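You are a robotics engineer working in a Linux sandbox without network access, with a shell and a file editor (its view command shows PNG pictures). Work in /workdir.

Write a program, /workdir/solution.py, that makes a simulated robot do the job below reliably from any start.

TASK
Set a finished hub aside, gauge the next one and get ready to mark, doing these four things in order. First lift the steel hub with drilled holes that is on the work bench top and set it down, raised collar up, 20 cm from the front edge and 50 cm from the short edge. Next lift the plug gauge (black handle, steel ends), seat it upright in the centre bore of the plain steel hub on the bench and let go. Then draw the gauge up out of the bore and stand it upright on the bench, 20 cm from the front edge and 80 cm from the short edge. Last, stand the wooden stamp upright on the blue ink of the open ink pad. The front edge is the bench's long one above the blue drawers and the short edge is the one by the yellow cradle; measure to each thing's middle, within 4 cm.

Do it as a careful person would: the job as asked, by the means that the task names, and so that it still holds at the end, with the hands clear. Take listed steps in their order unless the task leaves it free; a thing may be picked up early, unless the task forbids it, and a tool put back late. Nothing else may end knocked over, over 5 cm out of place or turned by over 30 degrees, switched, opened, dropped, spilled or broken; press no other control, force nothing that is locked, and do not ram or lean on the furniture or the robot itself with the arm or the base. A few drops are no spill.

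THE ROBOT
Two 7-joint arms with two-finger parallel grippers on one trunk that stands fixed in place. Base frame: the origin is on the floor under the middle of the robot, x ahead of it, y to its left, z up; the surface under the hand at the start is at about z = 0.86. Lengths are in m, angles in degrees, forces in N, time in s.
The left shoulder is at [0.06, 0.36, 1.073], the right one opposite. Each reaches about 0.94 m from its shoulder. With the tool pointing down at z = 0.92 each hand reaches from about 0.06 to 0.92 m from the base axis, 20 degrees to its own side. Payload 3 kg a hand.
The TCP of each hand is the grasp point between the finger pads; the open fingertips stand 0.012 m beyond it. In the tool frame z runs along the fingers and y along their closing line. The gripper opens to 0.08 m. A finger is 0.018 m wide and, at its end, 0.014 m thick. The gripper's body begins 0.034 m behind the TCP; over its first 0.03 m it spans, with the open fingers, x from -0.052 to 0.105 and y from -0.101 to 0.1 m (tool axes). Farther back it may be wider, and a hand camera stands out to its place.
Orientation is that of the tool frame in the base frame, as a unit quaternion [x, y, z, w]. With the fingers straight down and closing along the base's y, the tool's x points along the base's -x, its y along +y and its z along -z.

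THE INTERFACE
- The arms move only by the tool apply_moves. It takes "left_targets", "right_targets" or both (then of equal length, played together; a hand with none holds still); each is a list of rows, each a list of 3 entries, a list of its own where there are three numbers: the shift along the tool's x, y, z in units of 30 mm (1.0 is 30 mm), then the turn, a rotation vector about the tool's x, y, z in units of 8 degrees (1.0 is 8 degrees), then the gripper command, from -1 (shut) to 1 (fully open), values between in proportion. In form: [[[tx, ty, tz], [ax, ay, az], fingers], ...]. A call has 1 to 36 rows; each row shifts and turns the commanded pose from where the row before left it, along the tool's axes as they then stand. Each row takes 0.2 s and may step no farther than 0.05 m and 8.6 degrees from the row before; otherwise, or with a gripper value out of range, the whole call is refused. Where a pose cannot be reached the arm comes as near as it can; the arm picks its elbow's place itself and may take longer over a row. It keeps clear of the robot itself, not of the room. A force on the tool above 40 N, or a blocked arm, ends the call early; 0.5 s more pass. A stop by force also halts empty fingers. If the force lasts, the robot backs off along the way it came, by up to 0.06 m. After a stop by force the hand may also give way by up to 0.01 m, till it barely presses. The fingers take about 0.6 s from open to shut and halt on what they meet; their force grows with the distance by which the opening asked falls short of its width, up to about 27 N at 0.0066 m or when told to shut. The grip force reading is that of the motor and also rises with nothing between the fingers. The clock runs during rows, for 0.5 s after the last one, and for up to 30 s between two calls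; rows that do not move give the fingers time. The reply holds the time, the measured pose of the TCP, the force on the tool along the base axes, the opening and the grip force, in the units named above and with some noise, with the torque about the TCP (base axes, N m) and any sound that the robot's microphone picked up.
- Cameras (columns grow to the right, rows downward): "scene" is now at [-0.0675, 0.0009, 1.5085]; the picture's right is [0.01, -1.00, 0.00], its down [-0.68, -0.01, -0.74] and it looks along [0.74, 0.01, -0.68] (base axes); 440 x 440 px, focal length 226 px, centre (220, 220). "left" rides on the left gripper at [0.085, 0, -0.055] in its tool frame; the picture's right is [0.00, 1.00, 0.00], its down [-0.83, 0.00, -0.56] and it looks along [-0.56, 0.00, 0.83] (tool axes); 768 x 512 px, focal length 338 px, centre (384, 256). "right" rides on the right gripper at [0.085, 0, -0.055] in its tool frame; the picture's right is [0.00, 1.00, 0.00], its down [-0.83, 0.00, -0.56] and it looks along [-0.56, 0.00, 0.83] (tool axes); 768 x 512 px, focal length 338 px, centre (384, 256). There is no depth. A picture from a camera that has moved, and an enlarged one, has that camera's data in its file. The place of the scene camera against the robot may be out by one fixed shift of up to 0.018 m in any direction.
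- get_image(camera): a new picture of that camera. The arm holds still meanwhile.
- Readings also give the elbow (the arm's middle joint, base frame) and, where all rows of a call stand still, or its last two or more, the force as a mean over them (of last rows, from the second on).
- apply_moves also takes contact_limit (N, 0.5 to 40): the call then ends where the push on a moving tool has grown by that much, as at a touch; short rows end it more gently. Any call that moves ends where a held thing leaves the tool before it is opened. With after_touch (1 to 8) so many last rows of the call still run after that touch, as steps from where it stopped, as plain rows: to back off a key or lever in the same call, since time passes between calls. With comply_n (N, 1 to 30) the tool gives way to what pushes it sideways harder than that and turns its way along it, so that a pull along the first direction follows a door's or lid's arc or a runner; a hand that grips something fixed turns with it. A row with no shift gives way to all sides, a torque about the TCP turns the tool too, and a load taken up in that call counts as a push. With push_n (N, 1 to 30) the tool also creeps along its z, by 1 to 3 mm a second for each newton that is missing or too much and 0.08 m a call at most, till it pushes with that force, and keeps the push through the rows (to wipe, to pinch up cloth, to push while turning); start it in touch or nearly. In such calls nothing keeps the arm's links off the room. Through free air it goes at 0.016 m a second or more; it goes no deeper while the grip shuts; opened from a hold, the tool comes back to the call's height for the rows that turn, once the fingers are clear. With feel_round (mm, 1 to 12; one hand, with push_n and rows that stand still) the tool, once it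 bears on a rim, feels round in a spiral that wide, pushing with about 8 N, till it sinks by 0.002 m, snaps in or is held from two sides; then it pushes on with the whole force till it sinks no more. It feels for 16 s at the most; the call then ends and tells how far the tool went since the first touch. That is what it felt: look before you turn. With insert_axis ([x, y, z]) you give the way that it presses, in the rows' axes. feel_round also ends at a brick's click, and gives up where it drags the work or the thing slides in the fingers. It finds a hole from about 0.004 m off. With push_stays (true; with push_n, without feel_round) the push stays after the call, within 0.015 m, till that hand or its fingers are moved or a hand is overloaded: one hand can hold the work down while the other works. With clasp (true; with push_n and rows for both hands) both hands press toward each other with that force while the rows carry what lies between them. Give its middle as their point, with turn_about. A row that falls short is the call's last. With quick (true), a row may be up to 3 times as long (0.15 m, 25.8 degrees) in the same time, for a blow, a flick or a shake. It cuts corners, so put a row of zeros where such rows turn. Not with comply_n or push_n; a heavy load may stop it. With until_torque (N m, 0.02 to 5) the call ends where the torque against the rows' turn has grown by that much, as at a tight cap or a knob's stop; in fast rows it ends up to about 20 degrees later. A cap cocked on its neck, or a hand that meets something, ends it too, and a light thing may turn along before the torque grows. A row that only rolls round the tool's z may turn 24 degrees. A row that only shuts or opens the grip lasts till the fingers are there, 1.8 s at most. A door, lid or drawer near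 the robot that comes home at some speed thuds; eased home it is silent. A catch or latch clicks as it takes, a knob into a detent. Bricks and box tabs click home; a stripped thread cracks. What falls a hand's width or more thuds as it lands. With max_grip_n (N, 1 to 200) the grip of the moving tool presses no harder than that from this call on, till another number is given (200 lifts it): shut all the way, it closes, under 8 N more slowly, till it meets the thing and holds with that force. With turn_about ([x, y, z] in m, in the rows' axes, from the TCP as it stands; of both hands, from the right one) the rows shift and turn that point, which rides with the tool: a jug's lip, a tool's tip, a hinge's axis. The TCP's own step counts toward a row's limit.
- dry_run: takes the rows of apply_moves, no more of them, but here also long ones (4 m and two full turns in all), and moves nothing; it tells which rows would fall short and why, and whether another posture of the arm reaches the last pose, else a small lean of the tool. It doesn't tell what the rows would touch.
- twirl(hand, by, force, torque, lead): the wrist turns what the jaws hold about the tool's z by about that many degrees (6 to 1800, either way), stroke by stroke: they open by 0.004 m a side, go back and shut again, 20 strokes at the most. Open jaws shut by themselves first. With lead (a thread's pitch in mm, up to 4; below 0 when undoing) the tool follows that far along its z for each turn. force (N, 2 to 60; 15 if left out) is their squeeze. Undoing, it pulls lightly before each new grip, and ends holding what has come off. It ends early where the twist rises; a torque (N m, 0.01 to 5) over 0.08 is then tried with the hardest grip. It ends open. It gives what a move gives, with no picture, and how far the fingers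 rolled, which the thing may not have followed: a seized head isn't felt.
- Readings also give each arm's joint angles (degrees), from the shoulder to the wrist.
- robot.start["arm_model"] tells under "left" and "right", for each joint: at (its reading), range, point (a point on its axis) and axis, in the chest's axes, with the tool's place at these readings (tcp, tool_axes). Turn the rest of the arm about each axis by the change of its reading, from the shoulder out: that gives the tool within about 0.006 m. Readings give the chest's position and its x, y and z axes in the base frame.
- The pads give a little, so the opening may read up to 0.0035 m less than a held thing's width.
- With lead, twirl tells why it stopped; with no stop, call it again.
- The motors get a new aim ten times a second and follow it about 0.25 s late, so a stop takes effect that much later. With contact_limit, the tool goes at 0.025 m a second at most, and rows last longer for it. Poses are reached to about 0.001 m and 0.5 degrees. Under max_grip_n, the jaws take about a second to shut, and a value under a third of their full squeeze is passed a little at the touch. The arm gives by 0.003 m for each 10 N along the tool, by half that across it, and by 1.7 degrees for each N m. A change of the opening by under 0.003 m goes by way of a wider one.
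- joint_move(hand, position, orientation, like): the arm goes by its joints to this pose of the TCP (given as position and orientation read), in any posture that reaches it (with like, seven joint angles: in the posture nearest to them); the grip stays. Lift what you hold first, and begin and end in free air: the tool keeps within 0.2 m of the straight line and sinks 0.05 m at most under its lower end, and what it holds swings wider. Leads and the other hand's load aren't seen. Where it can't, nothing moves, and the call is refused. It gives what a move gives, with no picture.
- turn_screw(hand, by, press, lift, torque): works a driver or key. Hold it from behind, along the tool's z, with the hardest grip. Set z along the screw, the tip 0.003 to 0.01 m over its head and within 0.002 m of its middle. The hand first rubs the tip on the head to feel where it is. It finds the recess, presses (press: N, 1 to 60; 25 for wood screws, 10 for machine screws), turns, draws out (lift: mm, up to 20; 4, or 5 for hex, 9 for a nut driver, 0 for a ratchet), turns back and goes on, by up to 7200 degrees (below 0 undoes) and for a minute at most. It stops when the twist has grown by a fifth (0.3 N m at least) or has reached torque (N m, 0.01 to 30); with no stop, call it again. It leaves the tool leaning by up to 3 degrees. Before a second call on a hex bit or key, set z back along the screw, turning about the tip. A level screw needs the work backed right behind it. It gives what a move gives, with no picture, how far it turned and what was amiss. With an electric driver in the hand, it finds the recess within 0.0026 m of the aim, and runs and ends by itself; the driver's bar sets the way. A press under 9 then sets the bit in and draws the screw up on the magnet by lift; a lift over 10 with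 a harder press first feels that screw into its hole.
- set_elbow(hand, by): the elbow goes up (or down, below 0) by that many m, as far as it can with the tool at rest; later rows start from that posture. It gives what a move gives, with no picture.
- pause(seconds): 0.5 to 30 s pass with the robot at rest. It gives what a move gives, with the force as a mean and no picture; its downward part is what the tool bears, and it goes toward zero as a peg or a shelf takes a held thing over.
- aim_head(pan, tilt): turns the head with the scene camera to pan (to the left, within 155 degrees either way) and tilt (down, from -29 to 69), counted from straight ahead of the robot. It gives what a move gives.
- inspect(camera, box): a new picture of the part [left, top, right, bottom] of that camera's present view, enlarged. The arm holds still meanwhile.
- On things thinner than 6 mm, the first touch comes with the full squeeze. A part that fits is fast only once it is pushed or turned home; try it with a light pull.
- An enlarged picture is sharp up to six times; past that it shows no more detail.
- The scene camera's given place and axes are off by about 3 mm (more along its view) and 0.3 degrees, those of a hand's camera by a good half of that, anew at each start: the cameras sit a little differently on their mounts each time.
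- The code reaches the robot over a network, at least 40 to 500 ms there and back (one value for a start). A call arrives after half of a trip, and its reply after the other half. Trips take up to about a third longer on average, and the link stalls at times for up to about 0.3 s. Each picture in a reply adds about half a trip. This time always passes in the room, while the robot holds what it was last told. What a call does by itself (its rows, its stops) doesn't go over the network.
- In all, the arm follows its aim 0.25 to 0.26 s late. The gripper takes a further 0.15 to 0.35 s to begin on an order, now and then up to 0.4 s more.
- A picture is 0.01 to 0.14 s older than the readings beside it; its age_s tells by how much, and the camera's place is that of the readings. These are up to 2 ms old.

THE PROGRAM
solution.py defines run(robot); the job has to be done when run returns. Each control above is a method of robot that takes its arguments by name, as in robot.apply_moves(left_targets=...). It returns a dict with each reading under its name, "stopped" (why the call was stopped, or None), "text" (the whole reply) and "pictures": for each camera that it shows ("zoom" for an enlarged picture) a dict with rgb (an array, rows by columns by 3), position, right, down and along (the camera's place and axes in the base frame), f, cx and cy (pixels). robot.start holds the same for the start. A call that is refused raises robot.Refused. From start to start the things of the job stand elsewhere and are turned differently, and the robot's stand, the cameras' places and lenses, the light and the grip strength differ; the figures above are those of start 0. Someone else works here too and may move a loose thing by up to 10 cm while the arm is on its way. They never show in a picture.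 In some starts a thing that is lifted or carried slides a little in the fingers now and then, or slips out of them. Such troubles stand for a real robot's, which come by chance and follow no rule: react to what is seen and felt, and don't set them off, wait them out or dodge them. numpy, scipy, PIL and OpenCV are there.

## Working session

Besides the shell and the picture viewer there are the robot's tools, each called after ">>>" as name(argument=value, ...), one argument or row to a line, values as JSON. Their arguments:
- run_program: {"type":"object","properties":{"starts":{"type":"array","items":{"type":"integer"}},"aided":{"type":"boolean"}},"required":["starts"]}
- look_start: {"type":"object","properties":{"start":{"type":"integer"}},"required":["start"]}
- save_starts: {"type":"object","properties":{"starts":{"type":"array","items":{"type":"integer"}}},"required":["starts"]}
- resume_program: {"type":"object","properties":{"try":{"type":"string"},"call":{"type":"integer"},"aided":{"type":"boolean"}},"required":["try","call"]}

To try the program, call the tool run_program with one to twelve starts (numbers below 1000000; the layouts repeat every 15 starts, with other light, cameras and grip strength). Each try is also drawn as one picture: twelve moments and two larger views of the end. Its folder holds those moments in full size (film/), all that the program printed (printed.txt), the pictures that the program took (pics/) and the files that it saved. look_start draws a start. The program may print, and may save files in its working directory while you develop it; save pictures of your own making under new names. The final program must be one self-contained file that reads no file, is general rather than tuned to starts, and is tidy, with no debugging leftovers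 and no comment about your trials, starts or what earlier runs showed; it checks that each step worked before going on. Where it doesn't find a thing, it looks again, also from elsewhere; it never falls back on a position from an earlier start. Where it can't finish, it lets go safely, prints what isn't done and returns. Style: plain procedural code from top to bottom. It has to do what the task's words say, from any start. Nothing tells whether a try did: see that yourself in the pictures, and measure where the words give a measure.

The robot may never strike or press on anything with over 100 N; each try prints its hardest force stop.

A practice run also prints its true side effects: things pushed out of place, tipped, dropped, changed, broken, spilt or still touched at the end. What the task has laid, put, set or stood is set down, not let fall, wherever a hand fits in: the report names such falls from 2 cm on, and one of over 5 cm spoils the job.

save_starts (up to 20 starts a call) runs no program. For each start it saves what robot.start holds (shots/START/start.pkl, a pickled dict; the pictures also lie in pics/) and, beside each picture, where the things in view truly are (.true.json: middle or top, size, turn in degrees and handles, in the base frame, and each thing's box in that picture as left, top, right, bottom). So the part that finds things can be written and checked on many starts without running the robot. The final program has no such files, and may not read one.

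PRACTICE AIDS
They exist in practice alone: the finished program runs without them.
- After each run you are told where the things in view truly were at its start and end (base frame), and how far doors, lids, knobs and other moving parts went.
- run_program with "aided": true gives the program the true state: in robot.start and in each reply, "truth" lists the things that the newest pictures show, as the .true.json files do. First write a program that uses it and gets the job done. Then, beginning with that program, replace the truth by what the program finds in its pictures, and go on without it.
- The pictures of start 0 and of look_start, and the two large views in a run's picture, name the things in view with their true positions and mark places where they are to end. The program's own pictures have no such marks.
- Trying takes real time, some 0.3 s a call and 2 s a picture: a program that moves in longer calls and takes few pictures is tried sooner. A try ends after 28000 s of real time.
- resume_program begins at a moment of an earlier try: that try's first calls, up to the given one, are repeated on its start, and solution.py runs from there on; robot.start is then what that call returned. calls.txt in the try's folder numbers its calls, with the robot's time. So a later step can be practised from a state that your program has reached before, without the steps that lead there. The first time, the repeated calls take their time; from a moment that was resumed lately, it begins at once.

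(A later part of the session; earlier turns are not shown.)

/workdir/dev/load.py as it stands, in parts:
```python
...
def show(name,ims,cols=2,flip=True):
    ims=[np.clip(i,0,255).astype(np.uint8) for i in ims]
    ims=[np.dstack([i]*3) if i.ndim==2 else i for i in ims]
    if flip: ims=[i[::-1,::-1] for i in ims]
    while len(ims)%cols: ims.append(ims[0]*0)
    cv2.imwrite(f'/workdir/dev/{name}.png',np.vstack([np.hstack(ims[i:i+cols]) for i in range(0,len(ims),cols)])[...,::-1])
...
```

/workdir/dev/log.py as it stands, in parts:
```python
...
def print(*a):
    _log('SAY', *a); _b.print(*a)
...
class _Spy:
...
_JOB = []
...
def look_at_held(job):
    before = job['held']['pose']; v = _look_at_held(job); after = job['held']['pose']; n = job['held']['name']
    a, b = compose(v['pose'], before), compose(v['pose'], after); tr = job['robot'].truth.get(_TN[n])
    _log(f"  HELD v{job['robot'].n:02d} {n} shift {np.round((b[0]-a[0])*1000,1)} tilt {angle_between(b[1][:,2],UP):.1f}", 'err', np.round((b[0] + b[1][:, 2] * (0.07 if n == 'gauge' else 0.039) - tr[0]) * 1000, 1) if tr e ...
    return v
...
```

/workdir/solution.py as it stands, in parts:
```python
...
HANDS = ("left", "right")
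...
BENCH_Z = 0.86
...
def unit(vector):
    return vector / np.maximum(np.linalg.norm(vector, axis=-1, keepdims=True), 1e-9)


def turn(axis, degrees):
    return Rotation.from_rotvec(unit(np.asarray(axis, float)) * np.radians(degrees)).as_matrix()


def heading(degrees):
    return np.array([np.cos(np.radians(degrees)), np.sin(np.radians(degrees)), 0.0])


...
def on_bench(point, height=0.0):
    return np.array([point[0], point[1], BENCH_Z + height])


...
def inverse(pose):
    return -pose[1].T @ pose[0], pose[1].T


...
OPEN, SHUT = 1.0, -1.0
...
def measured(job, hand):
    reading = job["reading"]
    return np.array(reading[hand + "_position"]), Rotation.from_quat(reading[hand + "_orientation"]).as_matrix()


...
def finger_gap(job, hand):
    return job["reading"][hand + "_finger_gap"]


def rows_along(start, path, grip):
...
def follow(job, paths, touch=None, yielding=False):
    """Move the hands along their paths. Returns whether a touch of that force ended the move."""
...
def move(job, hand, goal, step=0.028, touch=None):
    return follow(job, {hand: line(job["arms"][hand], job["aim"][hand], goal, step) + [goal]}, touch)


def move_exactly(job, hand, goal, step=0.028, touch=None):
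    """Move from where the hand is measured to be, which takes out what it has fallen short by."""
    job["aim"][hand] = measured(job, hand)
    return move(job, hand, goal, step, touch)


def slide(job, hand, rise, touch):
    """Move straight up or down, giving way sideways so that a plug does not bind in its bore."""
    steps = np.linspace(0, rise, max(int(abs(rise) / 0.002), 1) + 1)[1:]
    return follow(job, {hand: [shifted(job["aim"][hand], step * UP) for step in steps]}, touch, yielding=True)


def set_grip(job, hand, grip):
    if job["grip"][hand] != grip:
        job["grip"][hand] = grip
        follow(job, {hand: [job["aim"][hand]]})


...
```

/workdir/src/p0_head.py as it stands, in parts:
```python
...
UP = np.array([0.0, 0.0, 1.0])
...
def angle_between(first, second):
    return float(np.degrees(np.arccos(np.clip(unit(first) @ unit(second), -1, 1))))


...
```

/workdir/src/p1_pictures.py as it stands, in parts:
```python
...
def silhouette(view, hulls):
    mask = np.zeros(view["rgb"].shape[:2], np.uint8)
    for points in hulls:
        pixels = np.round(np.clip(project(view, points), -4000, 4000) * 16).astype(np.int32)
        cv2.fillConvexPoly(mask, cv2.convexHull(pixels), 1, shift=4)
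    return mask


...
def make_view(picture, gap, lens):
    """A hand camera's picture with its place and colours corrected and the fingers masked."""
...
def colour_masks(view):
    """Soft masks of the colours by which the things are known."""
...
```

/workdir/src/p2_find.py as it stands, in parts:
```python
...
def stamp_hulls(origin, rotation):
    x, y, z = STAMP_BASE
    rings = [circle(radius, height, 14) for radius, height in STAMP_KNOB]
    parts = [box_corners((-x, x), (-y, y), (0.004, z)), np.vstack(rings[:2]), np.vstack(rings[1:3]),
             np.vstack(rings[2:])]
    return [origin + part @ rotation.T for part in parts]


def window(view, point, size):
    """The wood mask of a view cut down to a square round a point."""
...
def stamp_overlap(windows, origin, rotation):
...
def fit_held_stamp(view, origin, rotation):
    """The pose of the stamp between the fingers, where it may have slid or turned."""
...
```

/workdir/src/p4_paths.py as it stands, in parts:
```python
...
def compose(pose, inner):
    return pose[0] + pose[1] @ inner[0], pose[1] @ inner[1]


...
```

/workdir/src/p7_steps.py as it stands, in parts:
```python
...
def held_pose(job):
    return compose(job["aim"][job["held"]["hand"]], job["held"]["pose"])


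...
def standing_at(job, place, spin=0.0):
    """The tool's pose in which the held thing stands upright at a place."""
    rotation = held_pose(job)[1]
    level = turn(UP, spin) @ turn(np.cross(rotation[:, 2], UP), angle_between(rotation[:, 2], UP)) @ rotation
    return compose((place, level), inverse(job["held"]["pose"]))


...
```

```bash
cd /workdir && cat > dev/t11.py <<'EOF'
exec(open('/workdir/dev/load.py').read())
ims=[]
for f in sys.argv[1:]:
    d=pickle.load(open(f,'rb'))
    v=make_view(d['picture'],d['gap'],d['lens'])
    p0=compose(v['pose'],d['held']['pose'])
    pose,sc=fit_held_stamp(v,*p0)
    w=[window(v,p0[0]+0.035*p0[1][:,2],0.08)]
    print(f,'prior',stamp_overlap(w,*p0),'fit',sc,(pose[0]-p0[0])*1000,angle_between(pose[1][:,2],UP),angle_between(v['pose'][1][:,2],-UP))
    im=v['image'].copy(); im2=im.copy(); im2[colour_masks(v)['wood']>0]=(255,0,255)
    for p,c in ((p0,(0,255,0)),(pose,(255,255,0))):
        cs,_=cv2.findContours(silhouette(v,stamp_hulls(*p)),cv2.RETR_LIST,cv2.CHAIN_APPROX_NONE); cv2.drawContours(im2,cs,-1,c,1)
    ims+=[im[130:480,200:570],im2[130:480,200:570]]
show('a',ims,4,True)
EOF
grep 'HELD.*stamp' runs/026_start*/log.txt runs/016_start0/log.txt| cut -c1-150; python dev/t11.py runs/026_start2/v51.pkl $(grep -h 'HELD.*stamp' runs/026_start1/log.txt | awk '{print "runs/026_start1/"$2".pkl"}') $(grep -h 'HELD.*stamp' runs/026_start3/log.txt | awk '{print "runs/026_start3/"$2".pkl"}')
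```

```text
runs/026_start1/log.txt:  HELD v23 stamp shift [ 2.   3.1 -2.1] tilt 1.4 err [ 1.6  3.7 -2. ] ([0.49, -0.419, 0.929], 159.0, 0)
runs/026_start2/log.txt:  HELD v51 stamp shift [-15.2  -8.7  -6.3] tilt 7.9 err [-10.7  -5.7  -9. ] ([0.358, -0.374, 0.93], 63.0, 1)
runs/026_start3/log.txt:  HELD v23 stamp shift [-0.3  6.7 -3.5] tilt 4.8 err [-0.9  3.6 -3.9] ([0.657, -0.375, 0.93], 115.0, 1)
runs/016_start0/log.txt:  HELD v33 stamp shift [ 3.7 -2.4 -3. ] tilt 1.2 err [ 1.8 -1.3 -2.6] ([0.493, -0.532, 0.929], -51.0, 0)
runs/026_start2/v51.pkl prior 0.7234429121017456 fit 0.8724544472694397 [-15.1557  -8.7423  -6.2889] 7.907639324043804 29.905089617749052
runs/026_start1/v23.pkl prior 0.8968713283538818 fit 0.9387434644699096 [ 1.9741  3.1133 -2.1068] 1.3848122514359231 15.357684914289598
runs/026_start3/v23.pkl prior 0.8683028221130371 fit 0.9212546510696411 [-0.2896  6.6737 -3.5283] 4.831455766382449 14.830549833245865
```

View /workdir/dev/a.png

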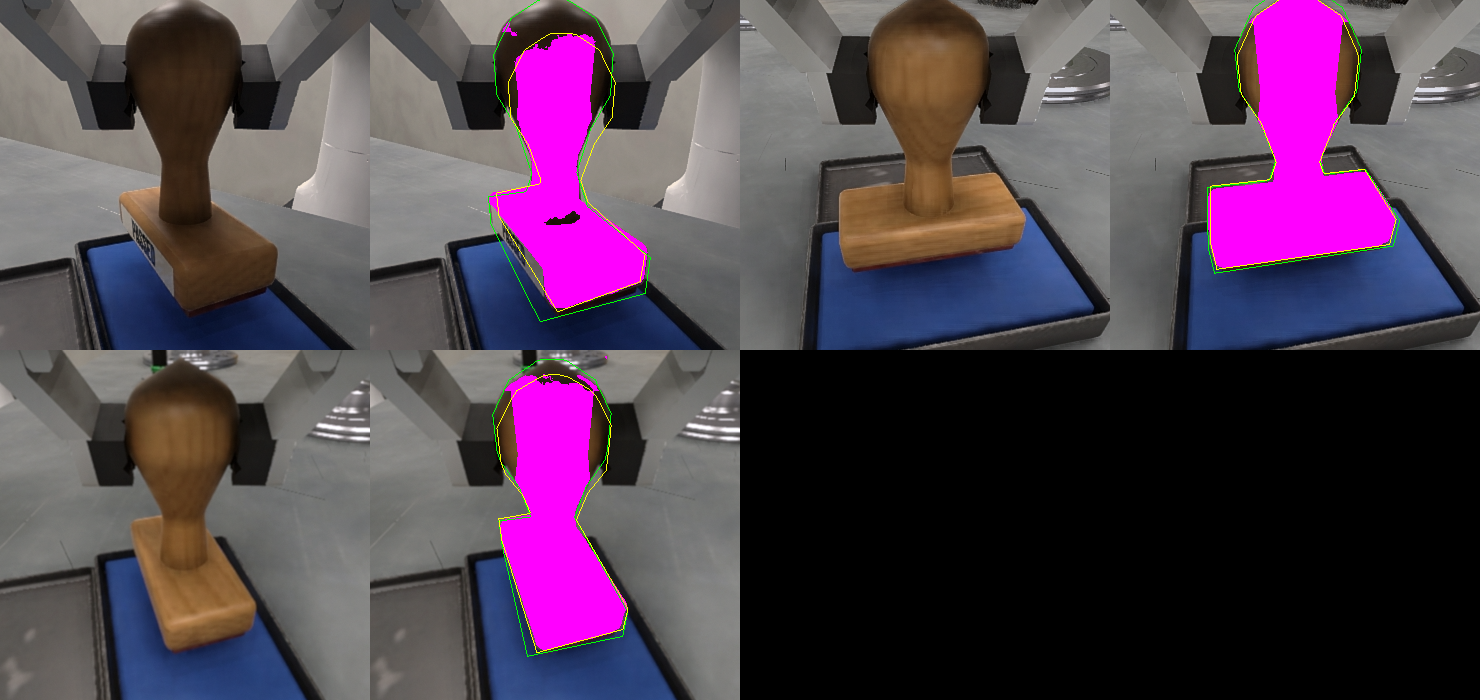

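```bash
cd /workdir && cat > dev/resume.py <<'EOF'

def load_job(robot, folder, jobfile, vfile=None, grips=None):
    np.set_printoptions(suppress=True, precision=2, linewidth=200)
    job = _pk.load(open(f'/workdir/runs/{folder}/{jobfile}.pkl', 'rb'))
    spy = _Spy(robot); job.update(robot=spy, reading=robot.start); _JOB[:] = [job]
    if vfile:
        d = _pk.load(open(f'/workdir/runs/{folder}/{vfile}.pkl', 'rb')); job.update(held=d['held'], things=d['things'])
    if 'left_position' not in robot.start: job['reading'] = robot.pause(seconds=0.5)
    job['aim'] = {h: measured(job, h) for h in HANDS}
    job['grip'] = dict(dict.fromkeys(HANDS, OPEN), **(grips or {}))
    return job
EOF
cat > dev/exp9.py <<'EOF'

def run(robot):
    h = "right"
    job = load_job(robot, '026_start4', 'job08', 'v14', {h: SHUT})
    bore = on_bench((0.6999, -0.2473))
    def state(tag):
        r = job["reading"]; p = measured(job, h)
        F = np.array(r.get(h + '_mean force', r[h + '_wrist_force']))
        print(f"  {tag} t {r['t']} plug {(held_pose(job)[0]-bore)*1000} axis {np.degrees(held_pose(job)[1][:2,2])} F {F} M {np.array(r[h+'_moment'])} gap {finger_gap(job,h)*1000:.1f}", (r['stopped'] or '')[30:80])
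    def press(way, force, n):
        job['reading'] = robot.apply_moves(right_targets=rows_along(job['aim'][h], [job['aim'][h]] * n, SHUT), push_n=force, comply_n=1, insert_axis=(job['aim'][h][1].T @ (way * UP)).tolist())
        job['aim'][h] = measured(job, h)
    for tilt in ((0, 0), (1.2, 0), (-1.2, 0), (0, 1.2), (0, -1.2), (1, 1)):
        print('tilt', tilt)
        try:
            move(job, h, standing_at(job, bore + 0.047 * UP), 0.01)
            prior = job['held']['pose']
            look_at_held(job)
            R = Rotation.from_rotvec((*tilt, 0), degrees=True).as_matrix()
            for height in (0.041, 0.038):
                g = standing_at(job, bore + height * UP); c = bore + height * UP
                move_exactly(job, h, (c + R @ (g[0] - c), R @ g[1]), 0.012)
            state('over')
            slide(job, h, -0.042, 8); state('enter')
            if 0.003 < held_pose(job)[0][2] - BENCH_Z < 0.032:
                for i in range(3):
                    press(-1, 18, 10); state('push')
                    if held_pose(job)[0][2] - BENCH_Z < 0.002: break
            for i in range(6):
                if held_pose(job)[0][2] - BENCH_Z > 0.036: break
                press(1, 8, 6); state('pull')
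        except (Trouble, robot.Refused) as t:
            print('  trouble', t); return
EOF
cat src/p*.py dev/log.py dev/resume.py dev/exp9.py > solution.py
```

```text
(no output)
```

>>> resume_program(
  try="026_start4",
  call=49,
  aided=true,
)

```text
start 4: the program ran to its end; ended at 246 s after 49 calls; force stops 0; side effects: plug gauge is still touched; picture: runs/028_start4/film.png
truly, at the start (base frame, m): drilled steel hub middle [0.715, 0.107, 0.877], turned -144.0 degrees; work bench top [0.69, -0.3, 0.86], turned -90.0 degrees; bore plug gauge middle [0.529, 0.099, 0.93], turned 7.0 degrees; hub bore top [0.7, -0.247, 0.86], turned -126.0 degrees; rubber stamp middle [0.421, -0.172, 0.899], turned 111.0 degrees; ink pad top [0.599, -0.42, 0.874], turned 156.0 degrees; ink pad middle [0.584, -0.453, 0.868], turned 156.0 degrees; plain steel hub middle [0.7, -0.247, 0.877], turned -86.0 degrees
truly, at the end (base frame, m): drilled steel hub middle [0.471, 0.269, 0.877], turned -143.0 degrees; work bench top [0.69, -0.3, 0.86], turned -90.0 degrees; bore plug gauge middle [0.7, -0.249, 0.984], turned 6.0 degrees; hub bore top [0.7, -0.247, 0.86], turned -126.0 degrees; rubber stamp middle [0.421, -0.172, 0.899], turned 111.0 degrees; ink pad top [0.599, -0.42, 0.874], turned 156.0 degrees; plain steel hub middle [0.7, -0.247, 0.877], turned -86.0 degrees; ink pad middle [0.584, -0.453, 0.868], turned 156.0 degrees; small spray bottle trigger middle [0.911, -0.03, 1.04], turned to -0.0 degrees (shut 0.0, open 20.0); bolt middle [0.98, -0.31, 0.883], turned -2.0 degrees; bolt middle [0.98, -0.34, 0.883], turned 0.0 degrees; steel parts dish middle [0.98, -0.34, 0.881], turned -90.0 degrees; bolt middle [0.98, -0.37,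 0.883], turned 2.0 degrees; small spray bottle middle [0.94, -0.04, 0.972], turned -20.0 degrees; sponge middle [0.97, -0.52, 0.876]
truly, parts that move: small spray bottle trigger turns from 0 (shut) to 20 (open) degrees: -0 at the start, -0 to -0 on the way, -0 at the end
[-0.2  -0.29 10.14] M [-0.08  0.01 -0.09] gap 45.8 
  push t 193.4 plug [ 0.79  1.01 28.22] axis [-0.39 -2.27] F [-0.27 -0.45 10.08] M [-0.09  0.01 -0.06] gap 45.8 
  pull t 195.2 plug [ 3.47 -0.12 37.7 ] axis [-0.89 -1.74] F [  1.48   0.42 -12.06] M [-0.04  0.05 -0.02] gap 45.8 
tilt (-1.2, 0)
  over t 200.6 plug [ 0.  0. 38.] axis [-0.   1.2] F [ 0.  -0.5 -7.6] M [ 0.    0.01 -0.02] gap 45.8 
  enter t 202.4 plug [ 0.4  -0.   33.16] axis [-0.09  0.93] F [ 0.4  0.  -5.6] M [ 0.01 -0.07 -0.02] gap 45.8  the force on the tool changed by as much as was a
  pull t 204.2 plug [ 0.1   0.5  45.56] axis [-0.09  0.93] F [ -0.17  -0.4  -10.21] M [ 0.01  0.   -0.02] gap 45.8 
tilt (0, 1.2)
  over t 209.3 plug [ 0.  0. 38.] axis [ 1.2 -0. ] F [-0.4  0.3 -7.2] M [-0.04  0.02  0.  ] gap 45.8 
  enter t 212.2 plug [ 0.72  0.34 21.47] axis [0.63 0.12] F [ 1.   1.4 -7. ] M [ 0.01 -0.11 -0.02] gap 45.8 : the force on the tool changed by as much as was 
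  push t 214.9 plug [0.56 0.85 0.26] axis [0.57 0.34] F [-0.67  1.24  1.04] M [-0.03 -0.07  0.04] gap 45.8 
  pull t 216.7 plug [-0.05  1.1  16.13] axis [1.15 0.46] F [ 0.1  -0.14 -6.53] M [-0.04  0.04 -0.01] gap 45.8 
  pull t 218.5 plug [ 0.33  0.98 36.04] axis [0.98 0.51] F [-0.13 -0.13 -7.69] M [-0.02  0.02 -0.01] gap 45.8 
tilt (0, -1.2)
  over t 223.9 plug [ 0. -0. 38.] axis [-1.2 -0. ] F [ 0.7  0.1 -7.8] M [-0.03  0.06  0.  ] gap 45.8 
  enter t 226.2 plug [ 0.12  0.2  27.43] axis [-1.21 -0.05] F [ 0.8 -0.4 -6. ] M [-0.04  0.06 -0.04] gap 45.8  the force on the tool changed by as much as was a
  push t 228.8 plug [ 1.13  0.95 26.28] axis [-1.39 -0.44] F [-0.9   0.45  7.88] M [ 0.03  0.11 -0.08] gap 45.8 
  push t 231.4 plug [ 1.43  1.25 25.88] axis [-1.39 -0.44] F [ 0.11  0.18 10.08] M [-0.02  0.06 -0.13] gap 45.8 
  push t 234.1 plug [ 1.42  1.5  25.61] axis [-1.48 -0.6 ] F [ 0.34  0.36 10.09] M [ 0.   0.  -0.2] gap 45.8 
  pull t 235.8 plug [ 2.24  1.23 32.55] axis [-1.33 -0.14] F [ 1.64 -0.03 -9.82] M [0.06 0.02 0.01] gap 45.8 
  pull t 237.6 plug [ 2.58 -0.92 52.6 ] axis [-1.42  1.12] F [-0.27  0.29 -7.78] M [ 0.04  0.03 -0.03] gap 45.8 
tilt (1, 1)
  over t 242.8 plug [ 0.  0. 38.] axis [ 1. -1.] F [-0.5  0.1 -7.7] M [-0.08  0.03 -0.03] gap 45.8 
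  enter t 244.6 plug [ 0.88  0.52 32.22] axis [ 1.15 -1.17] F [ 0.  -0.1 -4.7] M [0.05 0.06 0.01] gap 45.8  the force on the tool changed by as much as was a
  pull t 246.4 plug [ 1.17 -0.01 53.61] axis [ 1.11 -1.07] F [-0.3   0.23 -7.48] M [-0.05  0.03 -0.01] gap 45.8
```

```bash
cd /workdir; grep -v '^   #\|TRUTH' runs/028_start4/log.txt | cut -c1-200
```

```text
SAY tilt (0, 0)
  HELD v01 gauge shift [1.3 2.1 2.4] tilt 2.1 err [0.8 1.2 0.1] ([0.7, -0.246, 0.979], 8.0, 1)
SAY   over t 165.3 plug [ 0. -0. 38.] axis [0. 0.] F [-0.1  0.7 -7.6] M [-0.04  0.02  0.02] gap 45.9 
SAY   enter t 167.2 plug [ 0.28  0.5  26.28] axis [ 0.2  -0.03] F [  0.1  -0.1 -17. ] M [-0.13  0.05 -0.08] gap 45.9  the force on the tool changed by as much as was a
SAY   push t 169.8 plug [ 2.82  2.69 23.67] axis [-0.72 -1.16] F [-0.26  0.71  5.62] M [-0.12 -0.03 -0.16] gap 45.9 
SAY   push t 172.3 plug [ 3.19  3.01 23.29] axis [-0.85 -1.21] F [0.38 0.53 9.94] M [-0.07 -0.02 -0.15] gap 45.9 
SAY   push t 174.9 plug [ 3.19  3.01 22.99] axis [-0.85 -1.21] F [0.42 0.77 9.98] M [-0.08  0.   -0.15] gap 45.9 
SAY   pull t 176.7 plug [ 2.59  3.53 28.52] axis [-0.45 -0.98] F [ 1.59  0.71 -9.48] M [ 0.06 -0.04 -0.02] gap 45.9 
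SAY   pull t 178.5 plug [ 2.29  3.53 47.62] axis [-0.45 -0.98] F [-0.19  0.12 -7.9 ] M [-0.03  0.    0.  ] gap 45.9 
SAY tilt (1.2, 0)
  HELD v02 gauge shift [-3.9 -4.9 -0.6] tilt 3.2 err [0.3 0.8 0.1] ([0.697, -0.251, 0.976], 7.0, 1)
SAY   over t 183.7 plug [ 0.  0. 38.] axis [-0.  -1.2] F [ 0.3  1.2 -7.8] M [-0.03  0.1  -0.01] gap 45.9 
SAY   enter t 185.6 plug [-0.22 -0.11 28.78] axis [-0.26 -1.39] F [-0.2 -0.7 -6.2] M [-0.06 -0.03 -0.03] gap 45.9  the force on the tool changed by as much as was a
SAY   push t 188.2 plug [ 0.65  0.72 28.51] axis [-0.47 -2.13] F [-0.24  0.38  8.22] M [-0.1  -0.03 -0.02] gap 45.9 
SAY   push t 190.8 plug [ 0.7   0.86 28.32] axis [-0.39 -2.24] F [-0.2  -0.29 10.14] M [-0.08  0.01 -0.09] gap 45.8 
SAY   push t 193.4 plug [ 0.79  1.01 28.22] axis [-0.39 -2.27] F [-0.27 -0.45 10.08] M [-0.09  0.01 -0.06] gap 45.8 
SAY   pull t 195.2 plug [ 3.47 -0.12 37.7 ] axis [-0.89 -1.74] F [  1.48   0.42 -12.06] M [-0.04  0.05 -0.02] gap 45.8 
SAY tilt (-1.2, 0)
  HELD v03 gauge shift [-2.1 -2.1  2.6] tilt 3.3 err [-3.3 -2.9  3.6] ([0.696, -0.249, 0.972], 7.0, 1)
SAY   over t 200.6 plug [ 0.  0. 38.] axis [-0.   1.2] F [ 0.  -0.5 -7.6] M [ 0.    0.01 -0.02] gap 45.8 
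SAY   enter t 202.4 plug [ 0.4  -0.   33.16] axis [-0.09  0.93] F [ 0.4  0.  -5.6] M [ 0.01 -0.07 -0.02] gap 45.8  the force on the tool changed by as much as was a
SAY   pull t 204.2 plug [ 0.1   0.5  45.56] axis [-0.09  0.93] F [ -0.17  -0.4  -10.21] M [ 0.01  0.   -0.02] gap 45.8 
SAY tilt (0, 1.2)
  HELD v04 gauge shift [-0.7 -0.1 -3.7] tilt 4.2 err [ 0.5  0.7 -0.1] ([0.703, -0.246, 0.973], 7.0, 3)
SAY   over t 209.3 plug [ 0.  0. 38.] axis [ 1.2 -0. ] F [-0.4  0.3 -7.2] M [-0.04  0.02  0.  ] gap 45.8 
SAY   enter t 212.2 plug [ 0.72  0.34 21.47] axis [0.63 0.12] F [ 1.   1.4 -7. ] M [ 0.01 -0.11 -0.02] gap 45.8 : the force on the tool changed by as much as was 
SAY   push t 214.9 plug [0.56 0.85 0.26] axis [0.57 0.34] F [-0.67  1.24  1.04] M [-0.03 -0.07  0.04] gap 45.8 
SAY   pull t 216.7 plug [-0.05  1.1  16.13] axis [1.15 0.46] F [ 0.1  -0.14 -6.53] M [-0.04  0.04 -0.01] gap 45.8 
SAY   pull t 218.5 plug [ 0.33  0.98 36.04] axis [0.98 0.51] F [-0.13 -0.13 -7.69] M [-0.02  0.02 -0.01] gap 45.8 
SAY tilt (0, -1.2)
  HELD v05 gauge shift [ 0.2 -0.4  0. ] tilt 0.5 err [-0.1  0.5 -0.5] ([0.699, -0.248, 0.976], 6.0, 1)
SAY   over t 223.9 plug [ 0. -0. 38.] axis [-1.2 -0. ] F [ 0.7  0.1 -7.8] M [-0.03  0.06  0.  ] gap 45.8 
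SAY   enter t 226.2 plug [ 0.12  0.2  27.43] axis [-1.21 -0.05] F [ 0.8 -0.4 -6. ] M [-0.04  0.06 -0.04] gap 45.8  the force on the tool changed by as much as was a
SAY   push t 228.8 plug [ 1.13  0.95 26.28] axis [-1.39 -0.44] F [-0.9   0.45  7.88] M [ 0.03  0.11 -0.08] gap 45.8 
SAY   push t 231.4 plug [ 1.43  1.25 25.88] axis [-1.39 -0.44] F [ 0.11  0.18 10.08] M [-0.02  0.06 -0.13] gap 45.8 
SAY   push t 234.1 plug [ 1.42  1.5  25.61] axis [-1.48 -0.6 ] F [ 0.34  0.36 10.09] M [ 0.   0.  -0.2] gap 45.8 
SAY   pull t 235.8 plug [ 2.24  1.23 32.55] axis [-1.33 -0.14] F [ 1.64 -0.03 -9.82] M [0.06 0.02 0.01] gap 45.8 
SAY   pull t 237.6 plug [ 2.58 -0.92 52.6 ] axis [-1.42  1.12] F [-0.27  0.29 -7.78] M [ 0.04  0.03 -0.03] gap 45.8 
SAY tilt (1, 1)
  HELD v06 gauge shift [-0.2 -3.5 -1.5] tilt 2.7 err [ 2.6  0.2 -0.5] ([0.698, -0.25, 0.976], 6.0, 0)
SAY   over t 242.8 plug [ 0.  0. 38.] axis [ 1. -1.] F [-0.5  0.1 -7.7] M [-0.08  0.03 -0.03] gap 45.8 
SAY   enter t 244.6 plug [ 0.88  0.52 32.22] axis [ 1.15 -1.17] F [ 0.  -0.1 -4.7] M [0.05 0.06 0.01] gap 45.8  the force on the tool changed by as much as was a
SAY   pull t 246.4 plug [ 1.17 -0.01 53.61] axis [ 1.11 -1.07] F [-0.3   0.23 -7.48] M [-0.05  0.03 -0.01] gap 45.8 
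```

```bash
cd /workdir && cat > dev/exp10.py <<'EOF'

def run(robot):
    h = "right"
    job = load_job(robot, '026_start4', 'job08', 'v14', {h: SHUT})
    bore = on_bench((0.6999, -0.2473))
    def state(tag):
        r = job["reading"]; p = measured(job, h); hp = compose(p, job['held']['pose'])
        F = np.array(r.get(h + '_mean force', r[h + '_wrist_force']))
        print(f"  {tag} t {r['t']} plug {(hp[0]-bore)*1000} axis {np.degrees(hp[1][:2,2])} F {F} M {np.array(r[h+'_moment'])}", (r['stopped'] or '')[31:60])
    def press(path, force, **k):
        job['reading'] = robot.apply_moves(right_targets=rows_along(job['aim'][h], path, SHUT), push_n=force, insert_axis=(job['aim'][h][1].T @ -UP).tolist(), **k)
        job['aim'][h] = measured(job, h)
    def height(): return held_pose(job)[0][2] - BENCH_Z
    def about(c, R, g): return (c + R @ (g[0] - c), R @ g[1])
    def cone(amp, n=18):
        c = held_pose(job)[0]; g = standing_at(job, c)
        return [about(c, turn(heading(i * 60), amp * np.sin(np.pi * (i + 1) / (n + 1)) ** 0.5), g) for i in range(n)] + [g]
    def twist(amp, n=16):
        c = held_pose(job)[0]; g = job['aim'][h]
        return [about(c, turn(UP, amp * np.sin((i + 1) * np.pi / 4)), g) for i in range(n)]
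    def regrip():
        set_grip(job, h, OPEN); follow(job, {h: [job['aim'][h]]})
        t = [t for t in robot.get_image(camera=h)['truth'] if t['name'] == 'bore plug gauge'][0]; print('   truth', t['centre'], t['tilt'])
        g = (bore + 0.129 * UP, job['aim'][h][1]); g = standing_at(job, bore); g = (bore + 0.129 * UP, g[1])
        move_exactly(job, h, g, 0.01); set_grip(job, h, SHUT)
        p = measured(job, h); job['held']['pose'] = held_square(p, (bore, np.eye(3))); job['aim'][h] = p
        slide(job, h, 0.047, 20); state('out')
    def held_square(p, thing):
        o, R = compose(inverse(p), thing); a = R[:, 2]; b = unit(a * (1, 0, 1))
        S = turn(np.cross(a, b), angle_between(a, b)); top = o + 0.129 * a
        return top * (1, 0, 1) - 0.129 * b, S @ R
    trials = [((0, 0), 'cone'), ((0, 0), 'cone'), ((1.5, 0), 'cone'), ((0, -1.5), 'cone'), ((1.5, 0), 'twist'), ((0, -1.5), 'twist'), ((-1.5, 0), 'twist'), ((0, 1.5), 'cone')]
    for tilt, how in trials:
        print('tilt', tilt, how)
        try:
            R = Rotation.from_rotvec((*tilt, 0), degrees=True).as_matrix()
            for nudge in ((0, 0), (1.2, 0), (-1.2, 0), (0, 1.2), (0, -1.2)):
                for z in (0.041, 0.038):
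                    c = bore + z * UP + (*np.array(nudge) / 1000, 0)
                    move_exactly(job, h, about(c, R, standing_at(job, c)), 0.012)
                state('over')
                slide(job, h, -0.042, 8); state('enter')
                if height() < 0.031: break
                slide(job, h, 0.008, 20)
            for i in range(3):
                if height() < 0.003: break
                if how == 'cone' or i == 2:
                    # the cone is centred on the wrong (tilted) axis, as it would be if the tilt were unknown
                    c = held_pose(job)[0]; press([about(c, R, p) for p in cone(1.5)], 10); state('cone')
                else:
                    press(twist(8), 10, comply_n=1); state('twist')
            if height() > 0.003: print('  NOT SEATED')
            regrip()
        except (Trouble, robot.Refused) as t:
            print('  trouble', t); return
EOF
cat src/p*.py dev/log.py dev/resume.py dev/exp10.py > solution.py
```

```text
(no output)
```

>>> resume_program(
  try="026_start4",
  call=49,
  aided=true,
)

```text
start 4: the program ran to its end; ended at 204 s after 27 calls; force stops 0; side effects: none; picture: runs/029_start4/film.png
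truly, at the start (base frame, m): drilled steel hub middle [0.715, 0.107, 0.877], turned -144.0 degrees; work bench top [0.69, -0.3, 0.86], turned -90.0 degrees; bore plug gauge middle [0.529, 0.099, 0.93], turned 7.0 degrees; hub bore top [0.7, -0.247, 0.86], turned -126.0 degrees; rubber stamp middle [0.421, -0.172, 0.899], turned 111.0 degrees; ink pad top [0.599, -0.42, 0.874], turned 156.0 degrees; ink pad middle [0.584, -0.453, 0.868], turned 156.0 degrees; plain steel hub middle [0.7, -0.247, 0.877], turned -86.0 degrees
truly, at the end (base frame, m): drilled steel hub middle [0.471, 0.269, 0.877], turned -143.0 degrees; work bench top [0.69, -0.3, 0.86], turned -90.0 degrees; bore plug gauge middle [0.7, -0.247, 0.93], turned 4.0 degrees; hub bore top [0.7, -0.247, 0.86], turned -126.0 degrees; rubber stamp middle [0.421, -0.172, 0.899], turned 111.0 degrees; ink pad top [0.599, -0.42, 0.874], turned 156.0 degrees; plain steel hub middle [0.7, -0.247, 0.877], turned -86.0 degrees; ink pad middle [0.584, -0.453, 0.868], turned 156.0 degrees; small spray bottle trigger middle [0.911, -0.03, 1.04], turned to -0.0 degrees (shut 0.0, open 20.0); bolt middle [0.98, -0.31, 0.883], turned -2.0 degrees; bolt middle [0.98, -0.34, 0.883], turned 0.0 degrees; small spray bottle middle [0.94, -0.04, 0.972], turned -20.0 degrees; steel parts dish middle [0.98, -0.34, 0.881], turned -90.0 degrees; bolt middle [0.98, -0.37, 0.883], turned 2.0 degrees; sponge middle [0.97, -0.52, 0.876]
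truly, parts that move: small spray bottle trigger turns from 0 (shut) to 20 (open) degrees: -0 at the start, -0 to -0 on the way, -0 at the end
tilt (0, 0) cone
  over t 161.5 plug [-0.62  0.49 37.6 ] axis [ 0.19 -0.22] F [ 0.1 -0.2 -7.4] M [-0.02  0.   -0.01] 
  enter t 163.2 plug [ 0.06  0.79 32.1 ] axis [-0.25 -0.4 ] F [ 0.2  0.1 -5.2] M [-0.03 -0.02 -0.01] the force on the tool changed
  over t 166.6 plug [ 0.85 -0.3  37.6 ] axis [-0.2   0.13] F [ 0.4  0.4 -8.7] M [ 0.01 -0.02  0.04] 
  enter t 168.5 plug [ 0.76 -0.08 32.3 ] axis [-0.11  0.17] F [-0.3 -0.2 -4.8] M [-0.02 -0.06  0.02] the force on the tool changed
  over t 171.8 plug [-0.79 -0.5  37.6 ] axis [-0.1   0.18] F [ 0.3  0.1 -7.9] M [ 0.    0.03 -0.02] 
  enter t 173.7 plug [-1.31  0.4  32.  ] axis [-0.04 -0.31] F [-0.3 -0.9 -5.3] M [-0.01  0.04 -0.04] the force on the tool changed
  over t 177.1 plug [-0.32 -0.09 38.4 ] axis [0.01 0.22] F [ 1.7 -0.4 -7.7] M [-0.03  0.02 -0.01] 
  enter t 178.9 plug [ 0.42  0.68 32.2 ] axis [-0.37  0.19] F [-0.7  0.8 -4.9] M [-0.03  0.   -0.02] the force on the tool changed
  over t 182.2 plug [ 0.23 -1.57 38.3 ] axis [ 0.12 -0.1 ] F [ 0.5 -0.2 -7.7] M [-0.03 -0.02 -0.02] 
  enter t 184.8 plug [ 0.08 -1.11 23.8 ] axis [ 0.19 -0.22] F [-1.3 -0.2 -5.2] M [-0.03 -0.05  0.  ]  the force on the tool change
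  cone t 189.2 plug [-1.44 -1.71  9.3 ] axis [-0.03 -0.04] F [-4.6 -0.5 -7.8] M [-0.02 -0.09  0.02] 
  cone t 193.6 plug [-1.16 -1.61 -1.8 ] axis [-0.1   0.09] F [-4.7 -1.3 -3.1] M [ 0.02  0.06 -0.02] 
   truth [0.7, -0.247, 0.93] 0
  trouble stopped in row 19 (right hand): the held thing left the tool; the commanded pose is now the measured one
```

```bash
cd /workdir; grep -v '^   #\|TRUTH' runs/029_start4/log.txt | cut -c5-170
```

```text
tilt (0, 0) cone
  over t 161.5 plug [-0.62  0.49 37.6 ] axis [ 0.19 -0.22] F [ 0.1 -0.2 -7.4] M [-0.02  0.   -0.01] 
  enter t 163.2 plug [ 0.06  0.79 32.1 ] axis [-0.25 -0.4 ] F [ 0.2  0.1 -5.2] M [-0.03 -0.02 -0.01] the force on the tool changed
  over t 166.6 plug [ 0.85 -0.3  37.6 ] axis [-0.2   0.13] F [ 0.4  0.4 -8.7] M [ 0.01 -0.02  0.04] 
  enter t 168.5 plug [ 0.76 -0.08 32.3 ] axis [-0.11  0.17] F [-0.3 -0.2 -4.8] M [-0.02 -0.06  0.02] the force on the tool changed
  over t 171.8 plug [-0.79 -0.5  37.6 ] axis [-0.1   0.18] F [ 0.3  0.1 -7.9] M [ 0.    0.03 -0.02] 
  enter t 173.7 plug [-1.31  0.4  32.  ] axis [-0.04 -0.31] F [-0.3 -0.9 -5.3] M [-0.01  0.04 -0.04] the force on the tool changed
  over t 177.1 plug [-0.32 -0.09 38.4 ] axis [0.01 0.22] F [ 1.7 -0.4 -7.7] M [-0.03  0.02 -0.01] 
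  enter t 178.9 plug [ 0.42  0.68 32.2 ] axis [-0.37  0.19] F [-0.7  0.8 -4.9] M [-0.03  0.   -0.02] the force on the tool changed
  over t 182.2 plug [ 0.23 -1.57 38.3 ] axis [ 0.12 -0.1 ] F [ 0.5 -0.2 -7.7] M [-0.03 -0.02 -0.02] 
  enter t 184.8 plug [ 0.08 -1.11 23.8 ] axis [ 0.19 -0.22] F [-1.3 -0.2 -5.2] M [-0.03 -0.05  0.  ]  the force on the tool change
  cone t 189.2 plug [-1.44 -1.71  9.3 ] axis [-0.03 -0.04] F [-4.6 -0.5 -7.8] M [-0.02 -0.09  0.02] 
  cone t 193.6 plug [-1.16 -1.61 -1.8 ] axis [-0.1   0.09] F [-4.7 -1.3 -3.1] M [ 0.02  0.06 -0.02] 
   truth [0.7, -0.247, 0.93] 0
  trouble stopped in row 19 (right hand): the held thing left the tool; the commanded pose is now the measured one
```

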